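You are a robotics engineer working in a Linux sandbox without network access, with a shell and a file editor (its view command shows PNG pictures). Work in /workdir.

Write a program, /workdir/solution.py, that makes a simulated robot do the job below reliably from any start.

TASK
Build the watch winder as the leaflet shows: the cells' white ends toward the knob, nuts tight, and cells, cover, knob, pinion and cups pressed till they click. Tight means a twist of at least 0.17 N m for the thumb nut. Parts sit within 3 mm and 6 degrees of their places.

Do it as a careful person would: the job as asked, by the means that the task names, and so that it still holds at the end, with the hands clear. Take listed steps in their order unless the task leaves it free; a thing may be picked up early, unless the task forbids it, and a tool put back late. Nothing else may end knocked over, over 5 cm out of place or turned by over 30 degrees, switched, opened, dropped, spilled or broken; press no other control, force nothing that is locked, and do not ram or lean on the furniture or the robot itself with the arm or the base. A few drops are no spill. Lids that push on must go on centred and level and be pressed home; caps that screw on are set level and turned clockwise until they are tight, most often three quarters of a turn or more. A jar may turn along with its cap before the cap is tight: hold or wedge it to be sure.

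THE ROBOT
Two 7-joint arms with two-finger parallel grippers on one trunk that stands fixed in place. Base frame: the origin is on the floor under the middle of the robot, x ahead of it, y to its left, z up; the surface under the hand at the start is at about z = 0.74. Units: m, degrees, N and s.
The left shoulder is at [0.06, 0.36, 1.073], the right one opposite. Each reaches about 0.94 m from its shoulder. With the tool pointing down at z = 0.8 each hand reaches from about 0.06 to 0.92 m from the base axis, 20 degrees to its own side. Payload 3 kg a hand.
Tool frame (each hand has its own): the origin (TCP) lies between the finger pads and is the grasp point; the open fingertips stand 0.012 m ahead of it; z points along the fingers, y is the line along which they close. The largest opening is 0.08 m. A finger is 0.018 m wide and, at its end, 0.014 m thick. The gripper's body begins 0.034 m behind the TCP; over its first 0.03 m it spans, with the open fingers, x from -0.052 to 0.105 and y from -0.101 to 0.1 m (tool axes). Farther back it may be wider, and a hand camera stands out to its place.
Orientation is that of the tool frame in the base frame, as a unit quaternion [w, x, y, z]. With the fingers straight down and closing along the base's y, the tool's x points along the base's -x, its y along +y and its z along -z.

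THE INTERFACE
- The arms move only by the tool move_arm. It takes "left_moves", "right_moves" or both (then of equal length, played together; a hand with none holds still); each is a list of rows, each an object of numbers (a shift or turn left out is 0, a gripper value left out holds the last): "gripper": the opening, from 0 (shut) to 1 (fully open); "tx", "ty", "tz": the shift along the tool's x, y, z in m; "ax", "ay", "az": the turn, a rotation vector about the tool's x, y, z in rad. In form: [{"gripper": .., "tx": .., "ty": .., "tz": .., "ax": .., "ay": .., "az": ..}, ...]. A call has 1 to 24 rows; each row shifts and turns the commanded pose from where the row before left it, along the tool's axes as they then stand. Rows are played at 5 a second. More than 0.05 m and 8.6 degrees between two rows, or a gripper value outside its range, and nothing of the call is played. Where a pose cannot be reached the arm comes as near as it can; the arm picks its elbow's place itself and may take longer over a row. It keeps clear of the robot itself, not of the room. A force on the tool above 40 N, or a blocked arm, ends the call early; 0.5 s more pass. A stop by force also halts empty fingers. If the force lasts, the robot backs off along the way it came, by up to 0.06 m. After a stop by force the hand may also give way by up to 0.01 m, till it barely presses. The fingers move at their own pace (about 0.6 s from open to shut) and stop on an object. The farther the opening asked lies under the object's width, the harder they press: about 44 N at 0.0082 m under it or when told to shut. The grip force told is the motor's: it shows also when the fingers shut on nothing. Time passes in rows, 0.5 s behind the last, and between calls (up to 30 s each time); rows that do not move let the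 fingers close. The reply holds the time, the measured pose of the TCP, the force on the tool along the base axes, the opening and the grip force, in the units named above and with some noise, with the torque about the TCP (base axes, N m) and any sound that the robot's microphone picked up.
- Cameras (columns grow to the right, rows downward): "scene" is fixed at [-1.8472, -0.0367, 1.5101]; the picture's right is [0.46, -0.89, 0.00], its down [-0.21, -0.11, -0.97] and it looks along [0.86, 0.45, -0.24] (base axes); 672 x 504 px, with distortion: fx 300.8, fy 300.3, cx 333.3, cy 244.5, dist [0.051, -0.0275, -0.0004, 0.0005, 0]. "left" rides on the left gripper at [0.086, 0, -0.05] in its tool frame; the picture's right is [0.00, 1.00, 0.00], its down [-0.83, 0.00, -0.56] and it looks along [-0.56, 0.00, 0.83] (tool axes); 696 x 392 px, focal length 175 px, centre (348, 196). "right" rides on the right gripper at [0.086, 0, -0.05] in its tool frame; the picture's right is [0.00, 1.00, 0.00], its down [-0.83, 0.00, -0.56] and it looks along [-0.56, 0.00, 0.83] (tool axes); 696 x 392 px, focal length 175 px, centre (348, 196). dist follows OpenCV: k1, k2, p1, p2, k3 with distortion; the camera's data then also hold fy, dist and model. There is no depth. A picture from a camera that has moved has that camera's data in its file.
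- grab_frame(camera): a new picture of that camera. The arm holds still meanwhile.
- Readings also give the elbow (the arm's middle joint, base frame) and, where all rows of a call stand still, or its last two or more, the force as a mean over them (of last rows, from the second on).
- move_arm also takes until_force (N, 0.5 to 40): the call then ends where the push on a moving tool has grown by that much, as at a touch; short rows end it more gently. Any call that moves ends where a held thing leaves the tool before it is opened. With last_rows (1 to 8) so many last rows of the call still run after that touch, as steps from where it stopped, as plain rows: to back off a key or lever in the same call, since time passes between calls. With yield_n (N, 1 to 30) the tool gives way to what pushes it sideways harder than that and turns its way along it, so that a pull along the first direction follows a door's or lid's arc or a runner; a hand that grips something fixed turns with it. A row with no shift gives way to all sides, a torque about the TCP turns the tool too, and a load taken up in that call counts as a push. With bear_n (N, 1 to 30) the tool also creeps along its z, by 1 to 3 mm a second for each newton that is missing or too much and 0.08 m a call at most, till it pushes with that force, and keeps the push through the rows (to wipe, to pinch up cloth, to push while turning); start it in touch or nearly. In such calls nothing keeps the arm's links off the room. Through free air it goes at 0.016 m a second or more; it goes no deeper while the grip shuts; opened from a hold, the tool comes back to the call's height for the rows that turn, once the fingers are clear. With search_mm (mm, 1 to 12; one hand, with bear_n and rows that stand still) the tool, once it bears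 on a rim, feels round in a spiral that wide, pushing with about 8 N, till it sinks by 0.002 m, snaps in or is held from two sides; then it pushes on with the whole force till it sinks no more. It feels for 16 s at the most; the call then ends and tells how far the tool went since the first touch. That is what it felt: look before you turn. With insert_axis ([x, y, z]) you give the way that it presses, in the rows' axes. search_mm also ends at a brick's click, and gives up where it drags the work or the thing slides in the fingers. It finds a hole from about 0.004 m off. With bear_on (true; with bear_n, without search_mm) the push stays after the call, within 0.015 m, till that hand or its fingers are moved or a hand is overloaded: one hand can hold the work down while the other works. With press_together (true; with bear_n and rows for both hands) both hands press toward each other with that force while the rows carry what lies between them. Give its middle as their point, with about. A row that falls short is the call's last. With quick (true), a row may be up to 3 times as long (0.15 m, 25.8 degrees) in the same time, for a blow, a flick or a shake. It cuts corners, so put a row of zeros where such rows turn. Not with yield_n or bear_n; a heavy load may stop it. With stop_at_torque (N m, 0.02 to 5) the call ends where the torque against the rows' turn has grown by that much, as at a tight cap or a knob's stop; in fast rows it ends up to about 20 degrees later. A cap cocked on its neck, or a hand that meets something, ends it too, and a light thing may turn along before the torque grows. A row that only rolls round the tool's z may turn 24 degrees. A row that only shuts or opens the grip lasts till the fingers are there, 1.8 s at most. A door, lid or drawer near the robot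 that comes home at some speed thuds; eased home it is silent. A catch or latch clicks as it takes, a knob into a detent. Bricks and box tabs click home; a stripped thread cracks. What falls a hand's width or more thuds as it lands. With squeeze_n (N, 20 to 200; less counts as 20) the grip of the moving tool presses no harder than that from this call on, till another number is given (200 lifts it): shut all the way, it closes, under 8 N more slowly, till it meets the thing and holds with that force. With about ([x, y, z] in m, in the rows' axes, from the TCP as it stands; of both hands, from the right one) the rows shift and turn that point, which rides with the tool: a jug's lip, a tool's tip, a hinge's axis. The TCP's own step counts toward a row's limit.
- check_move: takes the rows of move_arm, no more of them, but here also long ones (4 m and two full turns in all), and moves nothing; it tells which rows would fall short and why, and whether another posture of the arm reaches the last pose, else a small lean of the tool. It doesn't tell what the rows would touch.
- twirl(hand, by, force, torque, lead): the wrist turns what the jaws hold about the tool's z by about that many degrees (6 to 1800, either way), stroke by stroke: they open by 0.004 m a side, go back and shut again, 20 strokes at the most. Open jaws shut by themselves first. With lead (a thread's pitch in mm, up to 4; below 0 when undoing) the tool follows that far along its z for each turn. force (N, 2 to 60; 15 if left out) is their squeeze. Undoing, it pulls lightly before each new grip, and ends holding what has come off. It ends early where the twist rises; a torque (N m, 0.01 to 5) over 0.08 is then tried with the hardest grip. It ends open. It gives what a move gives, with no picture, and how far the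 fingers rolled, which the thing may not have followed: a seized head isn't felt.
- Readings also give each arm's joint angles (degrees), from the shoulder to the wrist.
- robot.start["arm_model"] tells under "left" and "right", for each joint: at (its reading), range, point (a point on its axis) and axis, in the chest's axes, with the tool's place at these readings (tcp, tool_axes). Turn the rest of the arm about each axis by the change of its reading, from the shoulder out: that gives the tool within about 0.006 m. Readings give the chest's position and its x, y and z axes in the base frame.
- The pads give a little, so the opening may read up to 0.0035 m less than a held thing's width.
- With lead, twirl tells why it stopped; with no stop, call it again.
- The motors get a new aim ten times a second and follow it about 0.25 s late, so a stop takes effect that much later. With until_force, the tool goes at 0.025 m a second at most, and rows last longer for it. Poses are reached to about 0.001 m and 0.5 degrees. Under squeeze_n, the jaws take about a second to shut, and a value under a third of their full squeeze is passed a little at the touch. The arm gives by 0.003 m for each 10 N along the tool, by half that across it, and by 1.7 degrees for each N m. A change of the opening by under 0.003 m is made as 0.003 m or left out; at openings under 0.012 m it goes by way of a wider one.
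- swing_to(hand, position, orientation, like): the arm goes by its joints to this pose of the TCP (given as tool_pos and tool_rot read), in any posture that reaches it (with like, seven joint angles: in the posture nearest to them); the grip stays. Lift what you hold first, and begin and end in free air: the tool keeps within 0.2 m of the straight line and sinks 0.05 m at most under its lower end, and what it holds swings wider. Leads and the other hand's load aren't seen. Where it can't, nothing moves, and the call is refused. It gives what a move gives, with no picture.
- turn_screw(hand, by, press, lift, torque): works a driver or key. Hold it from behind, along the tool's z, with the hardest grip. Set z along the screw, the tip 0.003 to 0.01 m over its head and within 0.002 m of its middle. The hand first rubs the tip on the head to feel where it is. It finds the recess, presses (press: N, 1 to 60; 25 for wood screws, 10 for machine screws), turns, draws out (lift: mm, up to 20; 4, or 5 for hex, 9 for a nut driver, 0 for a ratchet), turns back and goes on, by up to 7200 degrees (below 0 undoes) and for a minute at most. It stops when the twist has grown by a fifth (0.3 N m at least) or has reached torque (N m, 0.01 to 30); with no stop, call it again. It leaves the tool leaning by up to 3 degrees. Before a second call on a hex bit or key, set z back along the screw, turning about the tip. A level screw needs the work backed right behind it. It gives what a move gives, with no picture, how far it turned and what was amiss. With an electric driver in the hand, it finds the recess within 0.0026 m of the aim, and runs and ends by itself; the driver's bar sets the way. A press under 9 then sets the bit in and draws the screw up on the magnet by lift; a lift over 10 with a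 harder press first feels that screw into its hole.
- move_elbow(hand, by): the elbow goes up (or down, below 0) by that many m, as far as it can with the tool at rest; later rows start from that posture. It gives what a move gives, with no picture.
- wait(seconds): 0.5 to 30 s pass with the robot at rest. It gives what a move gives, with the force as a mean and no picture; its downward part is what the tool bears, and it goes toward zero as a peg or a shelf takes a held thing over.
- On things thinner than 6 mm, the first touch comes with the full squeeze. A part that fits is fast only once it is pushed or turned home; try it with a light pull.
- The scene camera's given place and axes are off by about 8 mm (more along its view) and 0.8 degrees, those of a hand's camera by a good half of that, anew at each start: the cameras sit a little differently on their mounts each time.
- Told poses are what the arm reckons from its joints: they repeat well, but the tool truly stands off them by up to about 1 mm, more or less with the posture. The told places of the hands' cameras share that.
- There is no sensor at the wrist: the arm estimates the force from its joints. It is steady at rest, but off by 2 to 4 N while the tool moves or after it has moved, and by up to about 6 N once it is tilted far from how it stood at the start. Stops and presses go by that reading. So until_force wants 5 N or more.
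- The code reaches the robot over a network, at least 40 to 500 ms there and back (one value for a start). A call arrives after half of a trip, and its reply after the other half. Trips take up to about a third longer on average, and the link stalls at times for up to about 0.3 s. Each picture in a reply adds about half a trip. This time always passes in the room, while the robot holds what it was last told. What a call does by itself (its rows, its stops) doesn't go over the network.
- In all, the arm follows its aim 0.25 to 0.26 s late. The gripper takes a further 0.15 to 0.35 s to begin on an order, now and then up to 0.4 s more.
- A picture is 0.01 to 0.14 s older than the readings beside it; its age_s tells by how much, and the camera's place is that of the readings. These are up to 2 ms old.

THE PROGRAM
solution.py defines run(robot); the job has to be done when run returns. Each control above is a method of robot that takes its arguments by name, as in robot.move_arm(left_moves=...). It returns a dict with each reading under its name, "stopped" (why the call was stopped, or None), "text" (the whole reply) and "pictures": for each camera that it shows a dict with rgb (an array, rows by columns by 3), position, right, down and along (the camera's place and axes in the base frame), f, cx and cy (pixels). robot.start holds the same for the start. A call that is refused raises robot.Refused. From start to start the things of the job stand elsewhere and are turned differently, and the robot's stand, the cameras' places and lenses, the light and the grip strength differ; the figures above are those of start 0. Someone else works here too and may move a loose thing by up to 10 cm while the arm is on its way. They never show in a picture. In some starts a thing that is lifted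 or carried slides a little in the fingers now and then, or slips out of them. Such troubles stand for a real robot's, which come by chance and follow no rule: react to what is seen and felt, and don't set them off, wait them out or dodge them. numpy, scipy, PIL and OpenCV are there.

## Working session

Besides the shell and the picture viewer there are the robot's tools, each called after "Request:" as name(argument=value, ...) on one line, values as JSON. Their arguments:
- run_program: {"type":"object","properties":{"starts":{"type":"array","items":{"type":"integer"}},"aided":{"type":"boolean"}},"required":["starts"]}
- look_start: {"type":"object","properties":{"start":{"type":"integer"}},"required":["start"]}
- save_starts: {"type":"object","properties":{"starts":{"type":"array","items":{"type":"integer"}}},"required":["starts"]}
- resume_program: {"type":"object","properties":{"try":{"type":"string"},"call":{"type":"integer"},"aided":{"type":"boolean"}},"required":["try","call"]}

Start 0 reads:
clock: 0.0
left_tool_pos: [0.5938, 0.2412, 1.0765]
left_tool_rot: [0.0, 0.001, 1.0, 0.001]
left_contact_force: [0.0, 0.0, 0.0]
left_ft_torque: [0.0, 0.0, 0.0]
left_grip_width: 0.08
left_grasp_force: 0.1
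left_joint angles: [8.9, -0.3, 3.6, 118.1, 0.0, 62.3, 12.5]
left_elbow: [0.139, 0.3418, 1.3891]
right_tool_pos: [0.5396, -0.1915, 1.0328]
right_tool_rot: [0.0, 0.0, 1.0, 0.0]
right_contact_force: [0.0, 0.0, 0.0]
right_ft_torque: [0.0, 0.0, 0.0]
right_grip_width: 0.08
right_grasp_force: 0.0
right_joint angles: [14.4, -4.1, 4.9, 129.4, 0.4, 54.7, 19.1]
right_elbow: [0.1148, -0.3379, 1.3939]
chest position: [0.0001, -0.0001, 1.0729]
chest axes: [[1.0, -0.0004, 0.0], [0.0004, 1.0, 0.0], [0.0, 0.0, 1.0]]
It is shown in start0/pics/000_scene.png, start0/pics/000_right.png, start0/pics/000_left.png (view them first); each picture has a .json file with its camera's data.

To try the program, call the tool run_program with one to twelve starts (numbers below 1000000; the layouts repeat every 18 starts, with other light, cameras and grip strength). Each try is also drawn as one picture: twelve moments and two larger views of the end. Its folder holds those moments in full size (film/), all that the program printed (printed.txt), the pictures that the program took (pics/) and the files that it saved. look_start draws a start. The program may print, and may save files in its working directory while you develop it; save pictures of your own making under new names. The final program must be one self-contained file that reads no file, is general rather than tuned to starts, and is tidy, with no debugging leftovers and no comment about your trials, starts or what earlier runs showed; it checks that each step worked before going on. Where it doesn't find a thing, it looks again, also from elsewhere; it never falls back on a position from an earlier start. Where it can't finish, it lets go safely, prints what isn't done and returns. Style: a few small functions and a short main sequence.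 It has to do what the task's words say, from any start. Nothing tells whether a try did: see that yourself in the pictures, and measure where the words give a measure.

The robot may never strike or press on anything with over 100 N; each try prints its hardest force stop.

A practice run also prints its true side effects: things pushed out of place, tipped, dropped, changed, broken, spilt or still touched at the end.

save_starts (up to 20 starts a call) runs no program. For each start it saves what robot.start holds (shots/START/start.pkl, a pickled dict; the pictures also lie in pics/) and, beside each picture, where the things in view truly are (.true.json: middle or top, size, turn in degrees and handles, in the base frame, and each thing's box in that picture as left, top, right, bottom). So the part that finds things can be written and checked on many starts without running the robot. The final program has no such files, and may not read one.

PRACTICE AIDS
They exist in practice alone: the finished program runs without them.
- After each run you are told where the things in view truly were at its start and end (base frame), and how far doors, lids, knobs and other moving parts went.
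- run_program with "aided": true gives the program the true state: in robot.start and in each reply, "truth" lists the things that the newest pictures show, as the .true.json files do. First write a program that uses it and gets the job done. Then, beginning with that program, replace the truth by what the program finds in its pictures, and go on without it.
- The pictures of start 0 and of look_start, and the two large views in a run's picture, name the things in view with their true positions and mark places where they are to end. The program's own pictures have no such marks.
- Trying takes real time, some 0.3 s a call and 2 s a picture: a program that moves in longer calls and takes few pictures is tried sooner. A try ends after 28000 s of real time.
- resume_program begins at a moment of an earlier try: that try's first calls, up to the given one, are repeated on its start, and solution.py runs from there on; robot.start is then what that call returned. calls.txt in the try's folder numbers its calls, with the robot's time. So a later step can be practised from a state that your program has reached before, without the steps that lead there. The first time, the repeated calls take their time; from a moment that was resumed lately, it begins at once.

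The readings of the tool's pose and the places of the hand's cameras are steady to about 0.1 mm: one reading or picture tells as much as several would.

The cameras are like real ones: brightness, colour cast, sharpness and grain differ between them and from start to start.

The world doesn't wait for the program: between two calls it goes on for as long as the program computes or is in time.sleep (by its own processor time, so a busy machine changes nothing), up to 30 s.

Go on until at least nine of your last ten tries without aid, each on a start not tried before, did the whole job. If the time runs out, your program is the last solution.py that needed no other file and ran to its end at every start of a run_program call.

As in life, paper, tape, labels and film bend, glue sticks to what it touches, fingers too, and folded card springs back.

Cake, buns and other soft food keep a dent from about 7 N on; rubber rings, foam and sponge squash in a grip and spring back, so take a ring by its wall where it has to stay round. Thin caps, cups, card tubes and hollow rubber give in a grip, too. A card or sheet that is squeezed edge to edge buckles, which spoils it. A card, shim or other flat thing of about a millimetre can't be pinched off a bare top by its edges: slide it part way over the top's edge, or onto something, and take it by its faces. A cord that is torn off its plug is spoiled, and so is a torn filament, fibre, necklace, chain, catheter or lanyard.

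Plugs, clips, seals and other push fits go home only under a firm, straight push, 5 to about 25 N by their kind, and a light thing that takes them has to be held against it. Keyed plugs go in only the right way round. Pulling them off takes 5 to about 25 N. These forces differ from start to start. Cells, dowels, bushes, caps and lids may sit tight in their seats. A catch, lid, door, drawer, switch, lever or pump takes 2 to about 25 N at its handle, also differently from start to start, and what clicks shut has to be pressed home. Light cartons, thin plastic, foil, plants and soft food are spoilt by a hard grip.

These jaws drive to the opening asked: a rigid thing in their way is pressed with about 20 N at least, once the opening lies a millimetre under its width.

```bash
cd /workdir; ls -laR . | head -50; cat start0/pics/*.json; nproc; free -g; python3 -c "import cv2, scipy, numpy; print(cv2.__version__, scipy.__version__, numpy.__version__)"
```

```text
.:
total 16
drwxr-xr-x  4 agent agent 4096 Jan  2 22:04 .
drwxr-xr-x 22 root  root  4096 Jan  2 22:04 ..
drwxr-xr-x  2 agent agent 4096 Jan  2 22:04 pics
drwxr-xr-x  3 agent agent 4096 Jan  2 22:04 start0

./pics:
total 8
drwxr-xr-x 2 agent agent 4096 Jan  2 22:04 .
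drwxr-xr-x 4 agent agent 4096 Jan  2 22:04 ..

./start0:
total 12
drwxr-xr-x 3 agent agent 4096 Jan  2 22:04 .
drwxr-xr-x 4 agent agent 4096 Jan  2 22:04 ..
drwxr-xr-x 2 agent agent 4096 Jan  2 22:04 pics

./start0/pics:
total 1212
drwxr-xr-x 2 agent agent   4096 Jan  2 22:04 .
drwxr-xr-x 3 agent agent   4096 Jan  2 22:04 ..
-rw-r--r-- 1 agent agent    196 Jan  1  1970 000_left.json
-rw-r--r-- 1 agent agent 375849 Jan  1  1970 000_left.png
-rw-r--r-- 1 agent agent    196 Jan  1  1970 000_right.json
-rw-r--r-- 1 agent agent 403855 Jan  1  1970 000_right.png
-rw-r--r-- 1 agent agent    278 Jan  1  1970 000_scene.json
-rw-r--r-- 1 agent agent 436580 Jan  1  1970 000_scene.png
{"position": [0.5083, 0.2422, 1.1267], "right": [0.0016, 1.0, 0.0002], "down": [0.8265, -0.0015, 0.5629], "along": [0.5629, -0.0007, -0.8265], "f": 175.3, "cx": 348.0, "cy": 196.0, "age_s": 0.023}{"position": [0.4529, -0.1903, 1.0828], "right": [0.0006, 1.0, -0.001], "down": [0.8263, 0.0001, 0.5631], "along": [0.5631, -0.0012, -0.8263], "f": 175.3, "cx": 348.0, "cy": 196.0, "age_s": 0.023}{"position": [-1.8472, -0.0367, 1.5101], "right": [0.4586, -0.8886, 0.0], "down": [-0.2145, -0.1107, -0.9704], "along": [0.8624, 0.4451, -0.2414], "f": 300.8, "cx": 333.3, "cy": 244.5, "fy": 300.3, "dist": [0.051, -0.0275, -0.0004, 0.0005, 0], "model": "radial", "age_s": 0.103}2
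               total        used        free      shared  buff/cache   available
Mem:               3           0           3           0           0           3
Swap:              0           0           0
4.12.0 1.16.1 2.3.5
```

View /workdir/start0/pics/000_scene.png

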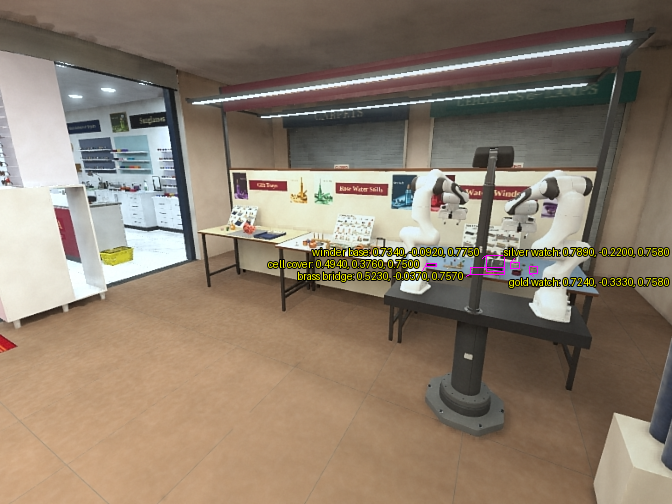

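View /workdir/start0/pics/000_right.png

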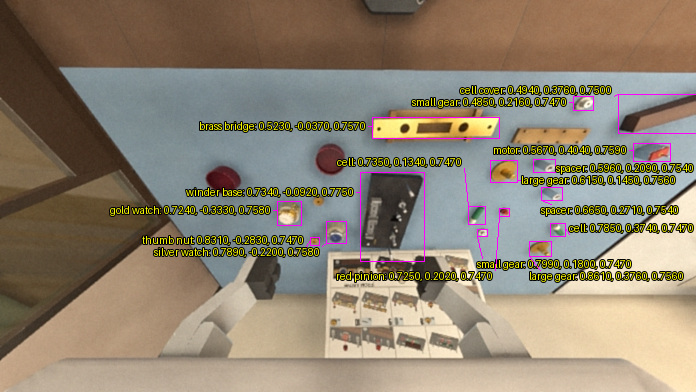

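View /workdir/start0/pics/000_left.png

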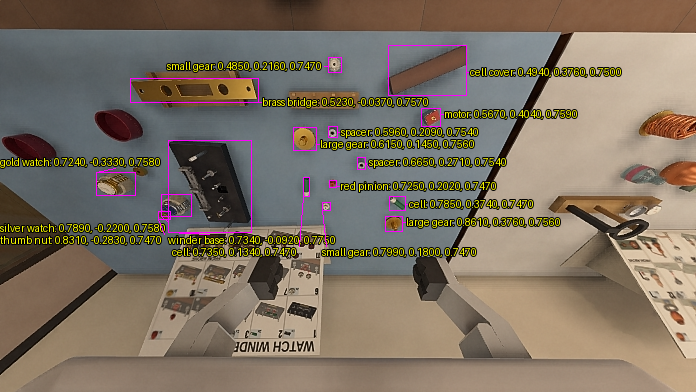

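Request:
save_starts(starts=[0,1,2,3,4,5,6,7,8,9,10,11,12,13,14,15,16,17])

```text
shots/0: start.pkl, pics/000_scene.true.json, pics/000_right.true.json, pics/000_left.true.json
shots/1: start.pkl, pics/000_scene.true.json, pics/000_right.true.json, pics/000_left.true.json
shots/2: start.pkl, pics/000_scene.true.json, pics/000_right.true.json, pics/000_left.true.json
shots/3: start.pkl, pics/000_scene.true.json, pics/000_right.true.json, pics/000_left.true.json
shots/4: start.pkl, pics/000_scene.true.json, pics/000_right.true.json, pics/000_left.true.json
shots/5: start.pkl, pics/000_scene.true.json, pics/000_right.true.json, pics/000_left.true.json
shots/6: start.pkl, pics/000_scene.true.json, pics/000_right.true.json, pics/000_left.true.json
shots/7: start.pkl, pics/000_scene.true.json, pics/000_right.true.json, pics/000_left.true.json
shots/8: start.pkl, pics/000_scene.true.json, pics/000_right.true.json, pics/000_left.true.json
shots/9: start.pkl, pics/000_scene.true.json, pics/000_right.true.json, pics/000_left.true.json
shots/10: start.pkl, pics/000_scene.true.json, pics/000_right.true.json, pics/000_left.true.json
shots/11: start.pkl, pics/000_scene.true.json, pics/000_right.true.json, pics/000_left.true.json
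shots/12: start.pkl, pics/000_scene.true.json, pics/000_right.true.json, pics/000_left.true.json
shots/13: start.pkl, pics/000_scene.true.json, pics/000_right.true.json, pics/000_left.true.json
shots/14: start.pkl, pics/000_scene.true.json, pics/000_right.true.json, pics/000_left.true.json
shots/15: start.pkl, pics/000_scene.true.json, pics/000_right.true.json, pics/000_left.true.json
shots/16: start.pkl, pics/000_scene.true.json, pics/000_right.true.json, pics/000_left.true.json
shots/17: start.pkl, pics/000_scene.true.json, pics/000_right.true.json, pics/000_left.true.json
```

```bash
cd /workdir; ls -R shots/0; cat shots/0/pics/000_right.true.json; echo; python3 -c "
import pickle
d=pickle.load(open('shots/0/start.pkl','rb'))
for k,v in d.items():
    if k!='pictures': print(k, ':', v)
    else:
        for c,p in v.items(): print(c,{a:(b if a!='rgb' else b.shape) for a,b in p.items()})
"
```

```text
shots/0:
pics
start.pkl

shots/0/pics:
000_left.json
000_left.png
000_left.true.json
000_right.json
000_right.png
000_right.true.json
000_scene.json
000_scene.png
000_scene.true.json
{"time_s": 0.0, "things": [{"name": "winder base", "centre": [0.734, -0.092, 0.775], "size": [0.224, 0.11, 0.07], "yaw": -3.0, "tilt": 0, "foot_top_z": [0.74, 0.81], "box": [360, 172, 424, 261]}, {"name": "motor", "centre": [0.567, 0.404, 0.759], "size": [0.02, 0.024, 0.038], "yaw": -148.0, "tilt": 0, "foot_top_z": [0.74, 0.778], "box": [633, 143, 670, 161]}, {"name": "small gear", "centre": [0.799, 0.18, 0.747], "size": [0.019, 0.019, 0.013], "yaw": 75.0, "tilt": 0, "foot_top_z": [0.74, 0.753], "box": [477, 229, 487, 236]}, {"name": "large gear", "centre": [0.615, 0.145, 0.756], "size": [0.047, 0.047, 0.032], "yaw": 5.0, "tilt": 0, "foot_top_z": [0.74, 0.772], "box": [490, 160, 517, 182]},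 {"name": "spacer", "centre": [0.665, 0.271, 0.754], "size": [0.016, 0.016, 0.029], "yaw": 48.0, "tilt": 0, "foot_top_z": [0.74, 0.769], "box": [541, 187, 562, 200]}, {"name": "small gear", "centre": [0.485, 0.216, 0.747], "size": [0.019, 0.019, 0.013], "yaw": 93.0, "tilt": 0, "foot_top_z": [0.74, 0.753], "box": [573, 96, 593, 110]}, {"name": "large gear", "centre": [0.861, 0.376, 0.756], "size": [0.047, 0.047, 0.032], "yaw": -44.0, "tilt": 0, "foot_top_z": [0.74, 0.772], "box": [529, 241, 551, 256]}, {"name": "spacer", "centre": [0.596, 0.209, 0.754], "size": [0.016, 0.016, 0.029], "yaw": -27.0, "tilt": 0, "foot_top_z": [0.74, 0.769], "box": [533, 159, 555, 172]}, {"name": "brass bridge", "centre": [0.523, -0.037, 0.757], "size": [0.216, 0.032, 0.006], "yaw": -89.0, "tilt": 0, "foot_top_z": [0.754, 0.76], "box": [372, 117, 499, 138]}, {"name": "gold watch", "centre": [0.724, -0.333, 0.758], "size": [0.052, 0.052, 0.037], "yaw": -140.0, "tilt": 0, "foot_top_z": [0.74, 0.777], "box": [277, 201, 301, 225]}, {"name": "silver watch", "centre": [0.789, -0.22, 0.758], "size": [0.052, 0.052, 0.037], "yaw": -177.0, "tilt": 0, "foot_top_z": [0.74, 0.777], "box": [326, 221, 346, 243]}, {"name": "cell", "centre": [0.785, 0.374, 0.747], "size": [0.05, 0.014, 0.014], "yaw": -129.0, "tilt": 0, "foot_top_z": [0.74, 0.754], "box": [550, 223, 565, 236]}, {"name": "cell", "centre": [0.735, 0.134, 0.747], "size": [0.05, 0.014, 0.014], "yaw": -7.0, "tilt": 0, "foot_top_z": [0.74, 0.754], "box": [468, 206, 485, 224]}, {"name": "cell cover", "centre": [0.494, 0.376, 0.75], "size": [0.125, 0.028, 0.021], "yaw": 111.0, "tilt": 0, "foot_top_z": [0.74, 0.761], "box": [618, 94, 696, 133]}, {"name": "red pinion", "centre": [0.725, 0.202, 0.747], "size": [0.015, 0.015, 0.014], "yaw": -119.0, "tilt":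 0, "foot_top_z": [0.74, 0.754], "box": [499, 208, 509, 216]}, {"name": "thumb nut", "centre": [0.831, -0.283, 0.747], "size": [0.024, 0.024, 0.013], "yaw": -54.0, "tilt": 0, "foot_top_z": [0.74, 0.753], "box": [310, 237, 319, 245]}]}
stopped : None
text : clock: 0.0
left_tool_pos: [0.5938, 0.2412, 1.0765]
left_tool_rot: [0.0, 0.001, 1.0, 0.001]
left_contact_force: [0.0, 0.0, 0.0]
left_ft_torque: [0.0, 0.0, 0.0]
left_grip_width: 0.08
left_grasp_force: 0.1
left_joint angles: [8.9, -0.3, 3.6, 118.1, 0.0, 62.3, 12.5]
left_elbow: [0.139, 0.3418, 1.3891]
right_tool_pos: [0.5396, -0.1915, 1.0328]
right_tool_rot: [0.0, 0.0, 1.0, 0.0]
right_contact_force: [0.0, 0.0, 0.0]
right_ft_torque: [0.0, 0.0, 0.0]
right_grip_width: 0.08
right_grasp_force: 0.0
right_joint angles: [14.4, -4.1, 4.9, 129.4, 0.4, 54.7, 19.1]
right_elbow: [0.1148, -0.3379, 1.3939]
chest position: [0.0001, -0.0001, 1.0729]
chest axes: [[1.0, -0.0004, 0.0], [0.0004, 1.0, 0.0], [0.0, 0.0, 1.0]]
clock : 0.0
left_tool_pos : [0.5938, 0.2412, 1.0765]
left_tool_rot : [0.0, 0.001, 1.0, 0.001]
left_contact_force : [0.0, 0.0, 0.0]
left_ft_torque : [0.0, 0.0, 0.0]
left_grip_width : 0.08
left_grasp_force : 0.1
left_joint angles : [8.9, -0.3, 3.6, 118.1, 0.0, 62.3, 12.5]
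left_elbow : [0.139, 0.3418, 1.3891]
right_tool_pos : [0.5396, -0.1915, 1.0328]
right_tool_rot : [0.0, 0.0, 1.0, 0.0]
right_contact_force : [0.0, 0.0, 0.0]
right_ft_torque : [0.0, 0.0, 0.0]
right_grip_width : 0.08
right_grasp_force : 0.0
right_joint angles : [14.4, -4.1, 4.9, 129.4, 0.4, 54.7, 19.1]
right_elbow : [0.1148, -0.3379, 1.3939]
chest position : [0.0001, -0.0001, 1.0729]
chest axes : [[1.0, -0.0004, 0.0], [0.0004, 1.0, 0.0], [0.0, 0.0, 1.0]]
scene {'position': array([-1.8472, -0.0367,  1.5101]), 'right': array([ 0.4586, -0.8886,  0.    ]), 'down': array([-0.2145, -0.1107, -0.9704]), 'along': array([ 0.8624,  0.4451, -0.2414]), 'f': 300.8, 'cx': 333.3, 'cy': 244.5, 'fy': 300.3, 'dist': array([ 0.051 , -0.0275, -0.0004,  0.0005,  0.    ]), 'model': 'radial', 'age_s': 0.103, 'rgb': (504, 672, 3)}
right {'position': array([ 0.4529, -0.1903,  1.0828]), 'right': array([ 6.e-04,  1.e+00, -1.e-03]), 'down': array([8.263e-01, 1.000e-04, 5.631e-01]), 'along': array([ 0.5631, -0.0012, -0.8263]), 'f': 175.3, 'cx': 348.0, 'cy': 196.0, 'age_s': 0.023, 'rgb': (392, 696, 3)}
left {'position': array([0.5083, 0.2422, 1.1267]), 'right': array([1.6e-03, 1.0e+00, 2.0e-04]), 'down': array([ 0.8265, -0.0015,  0.5629]), 'along': array([ 5.629e-01, -7.000e-04, -8.265e-01]), 'f': 175.3, 'cx': 348.0, 'cy': 196.0, 'age_s': 0.023, 'rgb': (392, 696, 3)}
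arm_model : {'left': {'at': [8.95, -0.31, 3.59, 118.09, -0.04, 62.26, 12.49], 'range': [[-164.0, 164.0], [-99.0, 99.0], [-164.0, 164.0], [6.0, 174.0], [-164.0, 164.0], [-33.0, 179.0], [-209.0, 119.0]], 'point': [[0.06, 0.36, 0.0], [0.06, 0.36, 0.0], [0.0583, 0.3603, 0.316], [0.1388, 0.3424, 0.3164], [0.508, 0.2603, 0.2105], [0.508, 0.2603, 0.2105], [0.5939, 0.2413, 0.1034]], 'axis': [[0.0, 0.0, -1.0], [0.1555, 0.9878, 0.0], [0.0054, -0.0008, -1.0], [0.217, 0.9762, 0.0003], [-0.8637, 0.1919, 0.4661], [0.2173, 0.9761, 0.0009], [0.0006, -0.001, 1.0]], 'slides': [False, False, False, False, False, False, False], 'tcp': [0.5938, 0.2414, 0.0034], 'tool_axes': [[-1.0, 0.001, 0.0006], [0.001, 1.0, 0.001], [-0.0006, 0.001, -1.0]]}, 'right': {'at': [14.37, -4.14, 4.95, 129.41, 0.43, 54.74, 19.06], 'range': [[-164.0, 164.0], [-99.0, 99.0], [-164.0, 164.0], [6.0, 174.0], [-164.0, 164.0], [-33.0, 179.0], [-209.0, 119.0]], 'point': [[0.06, -0.36, 0.0], [0.06, -0.36, 0.0], [0.0379, -0.3657, 0.3152], [0.1155, -0.3384, 0.3211], [0.4567, -0.2199, 0.1667], [0.4567, -0.2199, 0.1667], [0.5398, -0.1912, 0.0597]], 'axis': [[0.0, 0.0, 1.0], [-0.2482, 0.9687, 0.0], [-0.07, -0.0179, 0.9974], [-0.3306, 0.9437, -0.0062], [0.7716, 0.2665, -0.5775], [-0.3266, 0.9452, -0.0002], [-0.0002, -0.0003, -1.0]], 'slides': [False, False, False, False, False, False, False], 'tcp': [0.5398, -0.1913, -0.0403], 'tool_axes': [[-1.0, 0.0, 0.0002], [0.0, 1.0, -0.0003], [-0.0002, -0.0003, -1.0]]}}
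```

```bash
cd /workdir; cat > tools_truth.py <<'EOF'
import json,glob
for s in range(18):
    things={}
    for c in ['right','left','scene']:
        d=json.load(open(f'shots/{s}/pics/000_{c}.true.json'))
        for t in d['things']:
            things[(t['name'],tuple(t['centre']))]=t
    print('--',s)
    for k in sorted(things):
        t=things[k]
        extra={a:b for a,b in t.items() if a not in('name','centre','size','yaw','tilt','foot_top_z','box')}
        print('  ',t['name'],t['centre'],t['size'],t['yaw'],t['tilt'],t['foot_top_z'],extra or '')
EOF
python3 tools_truth.py | head -120
python3 -c "
import cv2,numpy as np
for k in range(3):
    rows=[]
    for s in range(k*6,k*6+6):
        rows.append(np.hstack([cv2.imread(f'shots/{s}/pics/000_right.png'),cv2.imread(f'shots/{s}/pics/000_left.png')])[:320])
    cv2.imwrite(f'pics/m{k}.png',np.vstack(rows))
"
```

```text
-- 0
   brass bridge [0.523, -0.037, 0.757] [0.216, 0.032, 0.006] -89.0 0 [0.754, 0.76] 
   cell [0.735, 0.134, 0.747] [0.05, 0.014, 0.014] -7.0 0 [0.74, 0.754] 
   cell [0.785, 0.374, 0.747] [0.05, 0.014, 0.014] -129.0 0 [0.74, 0.754] 
   cell cover [0.494, 0.376, 0.75] [0.125, 0.028, 0.021] 111.0 0 [0.74, 0.761] 
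   gold watch [0.724, -0.333, 0.758] [0.052, 0.052, 0.037] -140.0 0 [0.74, 0.777] 
   large gear [0.615, 0.145, 0.756] [0.047, 0.047, 0.032] 5.0 0 [0.74, 0.772] 
   large gear [0.861, 0.376, 0.756] [0.047, 0.047, 0.032] -44.0 0 [0.74, 0.772] 
   motor [0.567, 0.404, 0.759] [0.02, 0.024, 0.038] -148.0 0 [0.74, 0.778] 
   red pinion [0.725, 0.202, 0.747] [0.015, 0.015, 0.014] -119.0 0 [0.74, 0.754] 
   silver watch [0.789, -0.22, 0.758] [0.052, 0.052, 0.037] -177.0 0 [0.74, 0.777] 
   small gear [0.485, 0.216, 0.747] [0.019, 0.019, 0.013] 93.0 0 [0.74, 0.753] 
   small gear [0.799, 0.18, 0.747] [0.019, 0.019, 0.013] 75.0 0 [0.74, 0.753] 
   spacer [0.596, 0.209, 0.754] [0.016, 0.016, 0.029] -27.0 0 [0.74, 0.769] 
   spacer [0.665, 0.271, 0.754] [0.016, 0.016, 0.029] 48.0 0 [0.74, 0.769] 
   thumb nut [0.831, -0.283, 0.747] [0.024, 0.024, 0.013] -54.0 0 [0.74, 0.753] 
   winder base [0.734, -0.092, 0.775] [0.224, 0.11, 0.07] -3.0 0 [0.74, 0.81] 
-- 1
   brass bridge [0.535, -0.03, 0.757] [0.216, 0.032, 0.006] -90.0 0 [0.754, 0.76] 
   cell [0.54, 0.327, 0.747] [0.05, 0.014, 0.014] -11.0 0 [0.74, 0.754] 
   cell [0.679, 0.382, 0.747] [0.05, 0.014, 0.014] 10.0 0 [0.74, 0.754] 
   cell cover [0.706, 0.22, 0.75] [0.125, 0.028, 0.021] -73.0 0 [0.74, 0.761] 
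   gold watch [0.807, -0.05, 0.758] [0.052, 0.052, 0.037] 118.0 0 [0.74, 0.777] 
   large gear [0.512, 0.41, 0.756] [0.047, 0.047, 0.032] 129.0 0 [0.74, 0.772] 
   large gear [0.81, 0.112, 0.756] [0.047, 0.047, 0.032] 15.0 0 [0.74, 0.772] 
   motor [0.596, 0.284, 0.759] [0.02, 0.024, 0.038] -85.0 0 [0.74, 0.778] 
   red pinion [0.649, 0.278, 0.747] [0.015, 0.015, 0.014] 163.0 0 [0.74, 0.754] 
   silver watch [0.792, -0.252, 0.758] [0.052, 0.052, 0.037] -68.0 0 [0.74, 0.777] 
   small gear [0.576, 0.416, 0.747] [0.019, 0.019, 0.013] 31.0 0 [0.74, 0.753] 
   small gear [0.616, 0.157, 0.747] [0.019, 0.019, 0.013] 136.0 0 [0.74, 0.753] 
   spacer [0.477, 0.098, 0.754] [0.016, 0.016, 0.029] 154.0 0 [0.74, 0.769] 
   spacer [0.755, 0.121, 0.754] [0.016, 0.016, 0.029] -95.0 0 [0.74, 0.769] 
   thumb nut [0.831, -0.122, 0.747] [0.024, 0.024, 0.013] -52.0 0 [0.74, 0.753] 
   winder base [0.656, -0.024, 0.775] [0.224, 0.11, 0.07] -98.0 0 [0.74, 0.81] 
-- 2
   brass bridge [0.5, -0.075, 0.757] [0.216, 0.032, 0.006] -88.0 0 [0.754, 0.76] 
   cell [0.436, 0.067, 0.747] [0.05, 0.014, 0.014] 0.0 0 [0.74, 0.754] 
   cell [0.662, 0.291, 0.747] [0.05, 0.014, 0.014] 34.0 0 [0.74, 0.754] 
   cell cover [0.745, 0.234, 0.75] [0.125, 0.028, 0.021] 84.0 0 [0.74, 0.761] 
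   gold watch [0.664, -0.227, 0.758] [0.052, 0.052, 0.037] -22.0 0 [0.74, 0.777] 
   large gear [0.448, 0.282, 0.756] [0.047, 0.047, 0.032] 53.0 0 [0.74, 0.772] 
   large gear [0.758, 0.018, 0.756] [0.047, 0.047, 0.032] -153.0 0 [0.74, 0.772] 
   motor [0.438, 0.026, 0.759] [0.02, 0.024, 0.038] -161.0 0 [0.74, 0.778] 
   red pinion [0.584, 0.139, 0.747] [0.015, 0.015, 0.014] -163.0 0 [0.74, 0.754] 
   silver watch [0.497, -0.269, 0.758] [0.052, 0.052, 0.037] -152.0 0 [0.74, 0.777] 
   small gear [0.664, 0.472, 0.747] [0.019, 0.019, 0.013] 89.0 0 [0.74, 0.753] 
   small gear [0.673, 0.229, 0.747] [0.019, 0.019, 0.013] 69.0 0 [0.74, 0.753] 
   spacer [0.496, 0.406, 0.754] [0.016, 0.016, 0.029] 119.0 0 [0.74, 0.769] 
   spacer [0.629, 0.338, 0.754] [0.016, 0.016, 0.029] -25.0 0 [0.74, 0.769] 
   thumb nut [0.593, -0.301, 0.747] [0.024, 0.024, 0.013] 145.0 0 [0.74, 0.753] 
   winder base [0.612, -0.042, 0.775] [0.224, 0.11, 0.07] -84.0 0 [0.74, 0.81] 
-- 3
   brass bridge [0.373, -0.18, 0.757] [0.216, 0.032, 0.006] -86.0 0 [0.754, 0.76] 
   cell [0.468, -0.143, 0.747] [0.05, 0.014, 0.014] 171.0 0 [0.74, 0.754] 
   cell [0.735, 0.112, 0.747] [0.05, 0.014, 0.014] 111.0 0 [0.74, 0.754] 
   cell cover [0.382, 0.331, 0.75] [0.125, 0.028, 0.021] 138.0 0 [0.74, 0.761] 
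   gold watch [0.521, -0.576, 0.758] [0.052, 0.052, 0.037] 38.0 0 [0.74, 0.777] 
   large gear [0.391, 0.174, 0.756] [0.047, 0.047, 0.032] 19.0 0 [0.74, 0.772] 
   large gear [0.516, 0.031, 0.756] [0.047, 0.047, 0.032] -19.0 0 [0.74, 0.772] 
   motor [0.318, -0.014, 0.759] [0.02, 0.024, 0.038] 167.0 0 [0.74, 0.778] 
   red pinion [0.59, 0.12, 0.747] [0.015, 0.015, 0.014] -83.0 0 [0.74, 0.754] 
   silver watch [0.762, -0.459, 0.758] [0.052, 0.052, 0.037] 16.0 0 [0.74, 0.777] 
   small gear [0.465, 0.233, 0.747] [0.019, 0.019, 0.013] 145.0 0 [0.74, 0.753] 
   small gear [0.552, -0.088, 0.747] [0.019, 0.019, 0.013] 140.0 0 [0.74, 0.753] 
   spacer [0.452, 0.047, 0.754] [0.016, 0.016, 0.029] 54.0 0 [0.74, 0.769] 
   spacer [0.582, 0.187, 0.754] [0.016, 0.016, 0.029] -32.0 0 [0.74, 0.769] 
   thumb nut [0.523, -0.37, 0.747] [0.024, 0.024, 0.013] 168.0 0 [0.74, 0.753] 
   winder base [0.578, -0.262, 0.775] [0.224, 0.11, 0.07] -12.0 0 [0.74, 0.81] 
-- 4
   brass bridge [0.54, -0.099, 0.757] [0.216, 0.032, 0.006] -97.0 0 [0.754, 0.76] 
   cell [0.485, 0.144, 0.747] [0.05, 0.014, 0.014] -116.0 0 [0.74, 0.754] 
   cell [0.656, 0.229, 0.747] [0.05, 0.014, 0.014] -157.0 0 [0.74, 0.754] 
   cell cover [0.592, 0.228, 0.75] [0.125, 0.028, 0.021] -85.0 0 [0.74, 0.761] 
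   gold watch [0.512, -0.421, 0.758] [0.052, 0.052, 0.037] 178.0 0 [0.74, 0.777] 
   large gear [0.498, 0.249, 0.756] [0.047, 0.047, 0.032] 73.0 0 [0.74, 0.772] 
   large gear [0.591, 0.374, 0.756] [0.047, 0.047, 0.032] -88.0 0 [0.74, 0.772] 
   motor [0.7, 0.18, 0.759] [0.02, 0.024, 0.038] 71.0 0 [0.74, 0.778] 
   red pinion [0.615, 0.124, 0.747] [0.015, 0.015, 0.014] 62.0 0 [0.74, 0.754] 
   silver watch [0.785, -0.345, 0.758] [0.052, 0.052, 0.037] 159.0 0 [0.74, 0.777] 
   small gear [0.693, 0.017, 0.747] [0.019, 0.019, 0.013] -67.0 0 [0.74, 0.753] 
   small gear [0.724, 0.347, 0.747] [0.019, 0.019, 0.013] -160.0 0 [0.74, 0.753] 
   spacer [0.783, 0.133, 0.754] [0.016, 0.016, 0.029] 71.0 0 [0.74, 0.769] 
   spacer [0.837, 0.042, 0.754] [0.016, 0.016, 0.029] -107.0 0 [0.74, 0.769] 
   thumb nut [0.872, -0.296, 0.747] [0.024, 0.024, 0.013] -128.0 0 [0.74, 0.753] 
   winder base [0.724, -0.105, 0.775] [0.224, 0.11, 0.07] -163.0 0 [0.74, 0.81] 
-- 5
   brass bridge [0.492, -0.032, 0.757] [0.216, 0.032, 0.006] -90.0 0 [0.754, 0.76] 
   cell [0.769, 0.075, 0.747] [0.05, 0.014, 0.014] -45.0 0 [0.74, 0.754] 
   cell [0.807, -0.149, 0.747] [0.05, 0.014, 0.014] 47.0 0 [0.74, 0.754] 
   cell cover [0.532, 0.295, 0.75] [0.125, 0.028, 0.021] -112.0 0 [0.74, 0.761] 
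   gold watch [0.755, -0.515, 0.758] [0.052, 0.052, 0.037] -32.0 0 [0.74, 0.777] 
   large gear [0.562, 0.42, 0.756] [0.047, 0.047, 0.032] -94.0 0 [0.74, 0.772] 
   large gear [0.852, 0.325, 0.756] [0.047, 0.047, 0.032] 80.0 0 [0.74, 0.772] 
   motor [0.638, 0.248, 0.759] [0.02, 0.024, 0.038] 71.0 0 [0.74, 0.778] 
   red pinion [0.775, -0.068, 0.747] [0.015, 0.015, 0.014] 105.0 0 [0.74, 0.754] 
   silver watch [0.785, -0.408, 0.758] [0.052, 0.052, 0.037] -35.0 0 [0.74, 0.777] 
   small gear [0.694, 0.335, 0.747] [0.019, 0.019, 0.013] -126.0 0 [0.74, 0.753] 
   small gear [0.776, 0.329, 0.747] [0.019, 0.019, 0.013] -106.0 0 [0.74, 0.753] 
   spacer [0.482, 0.121, 0.754] [0.016, 0.016, 0.029] 20.0 0 [0.74, 0.769] 
   spacer [0.712, 0.189, 0.754] [0.016, 0.016, 0.029] -54.0 0 [0.74, 0.769] 
   thumb nut [0.635, -0.307, 0.747] [0.024, 0.024, 0.013] -63.0 0 [0.74, 0.753] 
   winder base [0.647, -0.077, 0.775] [0.224, 0.11, 0.07] -88.0 0 [0.74, 0.81] 
-- 6
   brass bridge [0.531, -0.016, 0.757] [0.216, 0.032, 0.006] -87.0 0 [0.754, 0.76] 
   cell [0.529, 0.402, 0.747] [0.05, 0.014, 0.014] 51.0 0 [0.74, 0.754] 
   cell [0.651, 0.445, 0.747] [0.05, 0.014, 0.014] 35.0 0 [0.74, 0.754] 
   cell cover [0.772, 0.183, 0.75] [0.125, 0.028, 0.021] -112.0 0 [0.74, 0.761] 
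   gold watch [0.722, -0.247, 0.758] [0.052, 0.052, 0.037] 170.0 0 [0.74, 0.777] 
   large gear [0.665, 0.284, 0.756] [0.047, 0.047, 0.032] 58.0 0 [0.74, 0.772] 
   large gear [0.783, -0.041, 0.756] [0.047, 0.047, 0.032] -2.0 0 [0.74, 0.772] 
   motor [0.49, -0.18, 0.759] [0.02, 0.024, 0.038] 2.0 0 [0.74, 0.778] 
   red pinion [0.797, 0.089, 0.747] [0.015, 0.015, 0.014] -67.0 0 [0.74, 0.754] 
   silver watch [0.83, -0.291, 0.758] [0.052, 0.052, 0.037] 132.0 0 [0.74, 0.777] 
   small gear [0.498, 0.274, 0.747] [0.019, 0.019, 0.013] -96.0 0 [0.74, 0.753] 
   small gear [0.822, 0.022, 0.747] [0.019, 0.019, 0.013] 164.0 0 [0.74, 0.753] 
   spacer [0.585, 0.162, 0.754] [0.016, 0.016, 0.029] -145.0 0 [0.74, 0.769] 
   spacer [0.812, 0.277, 0.754] [0.016, 0.016, 0.029] 6.0 0 [0.74, 0.769] 
   thumb nut [0.588, -0.385, 0.747] [0.024, 0.024, 0.013] -112.0 0 [0.74, 0.753] 
   winder base [0.677, -0.019, 0.775] [0.224, 0.11, 0.07] -89.0 0 [0.74, 0.81] 
-- 7
```

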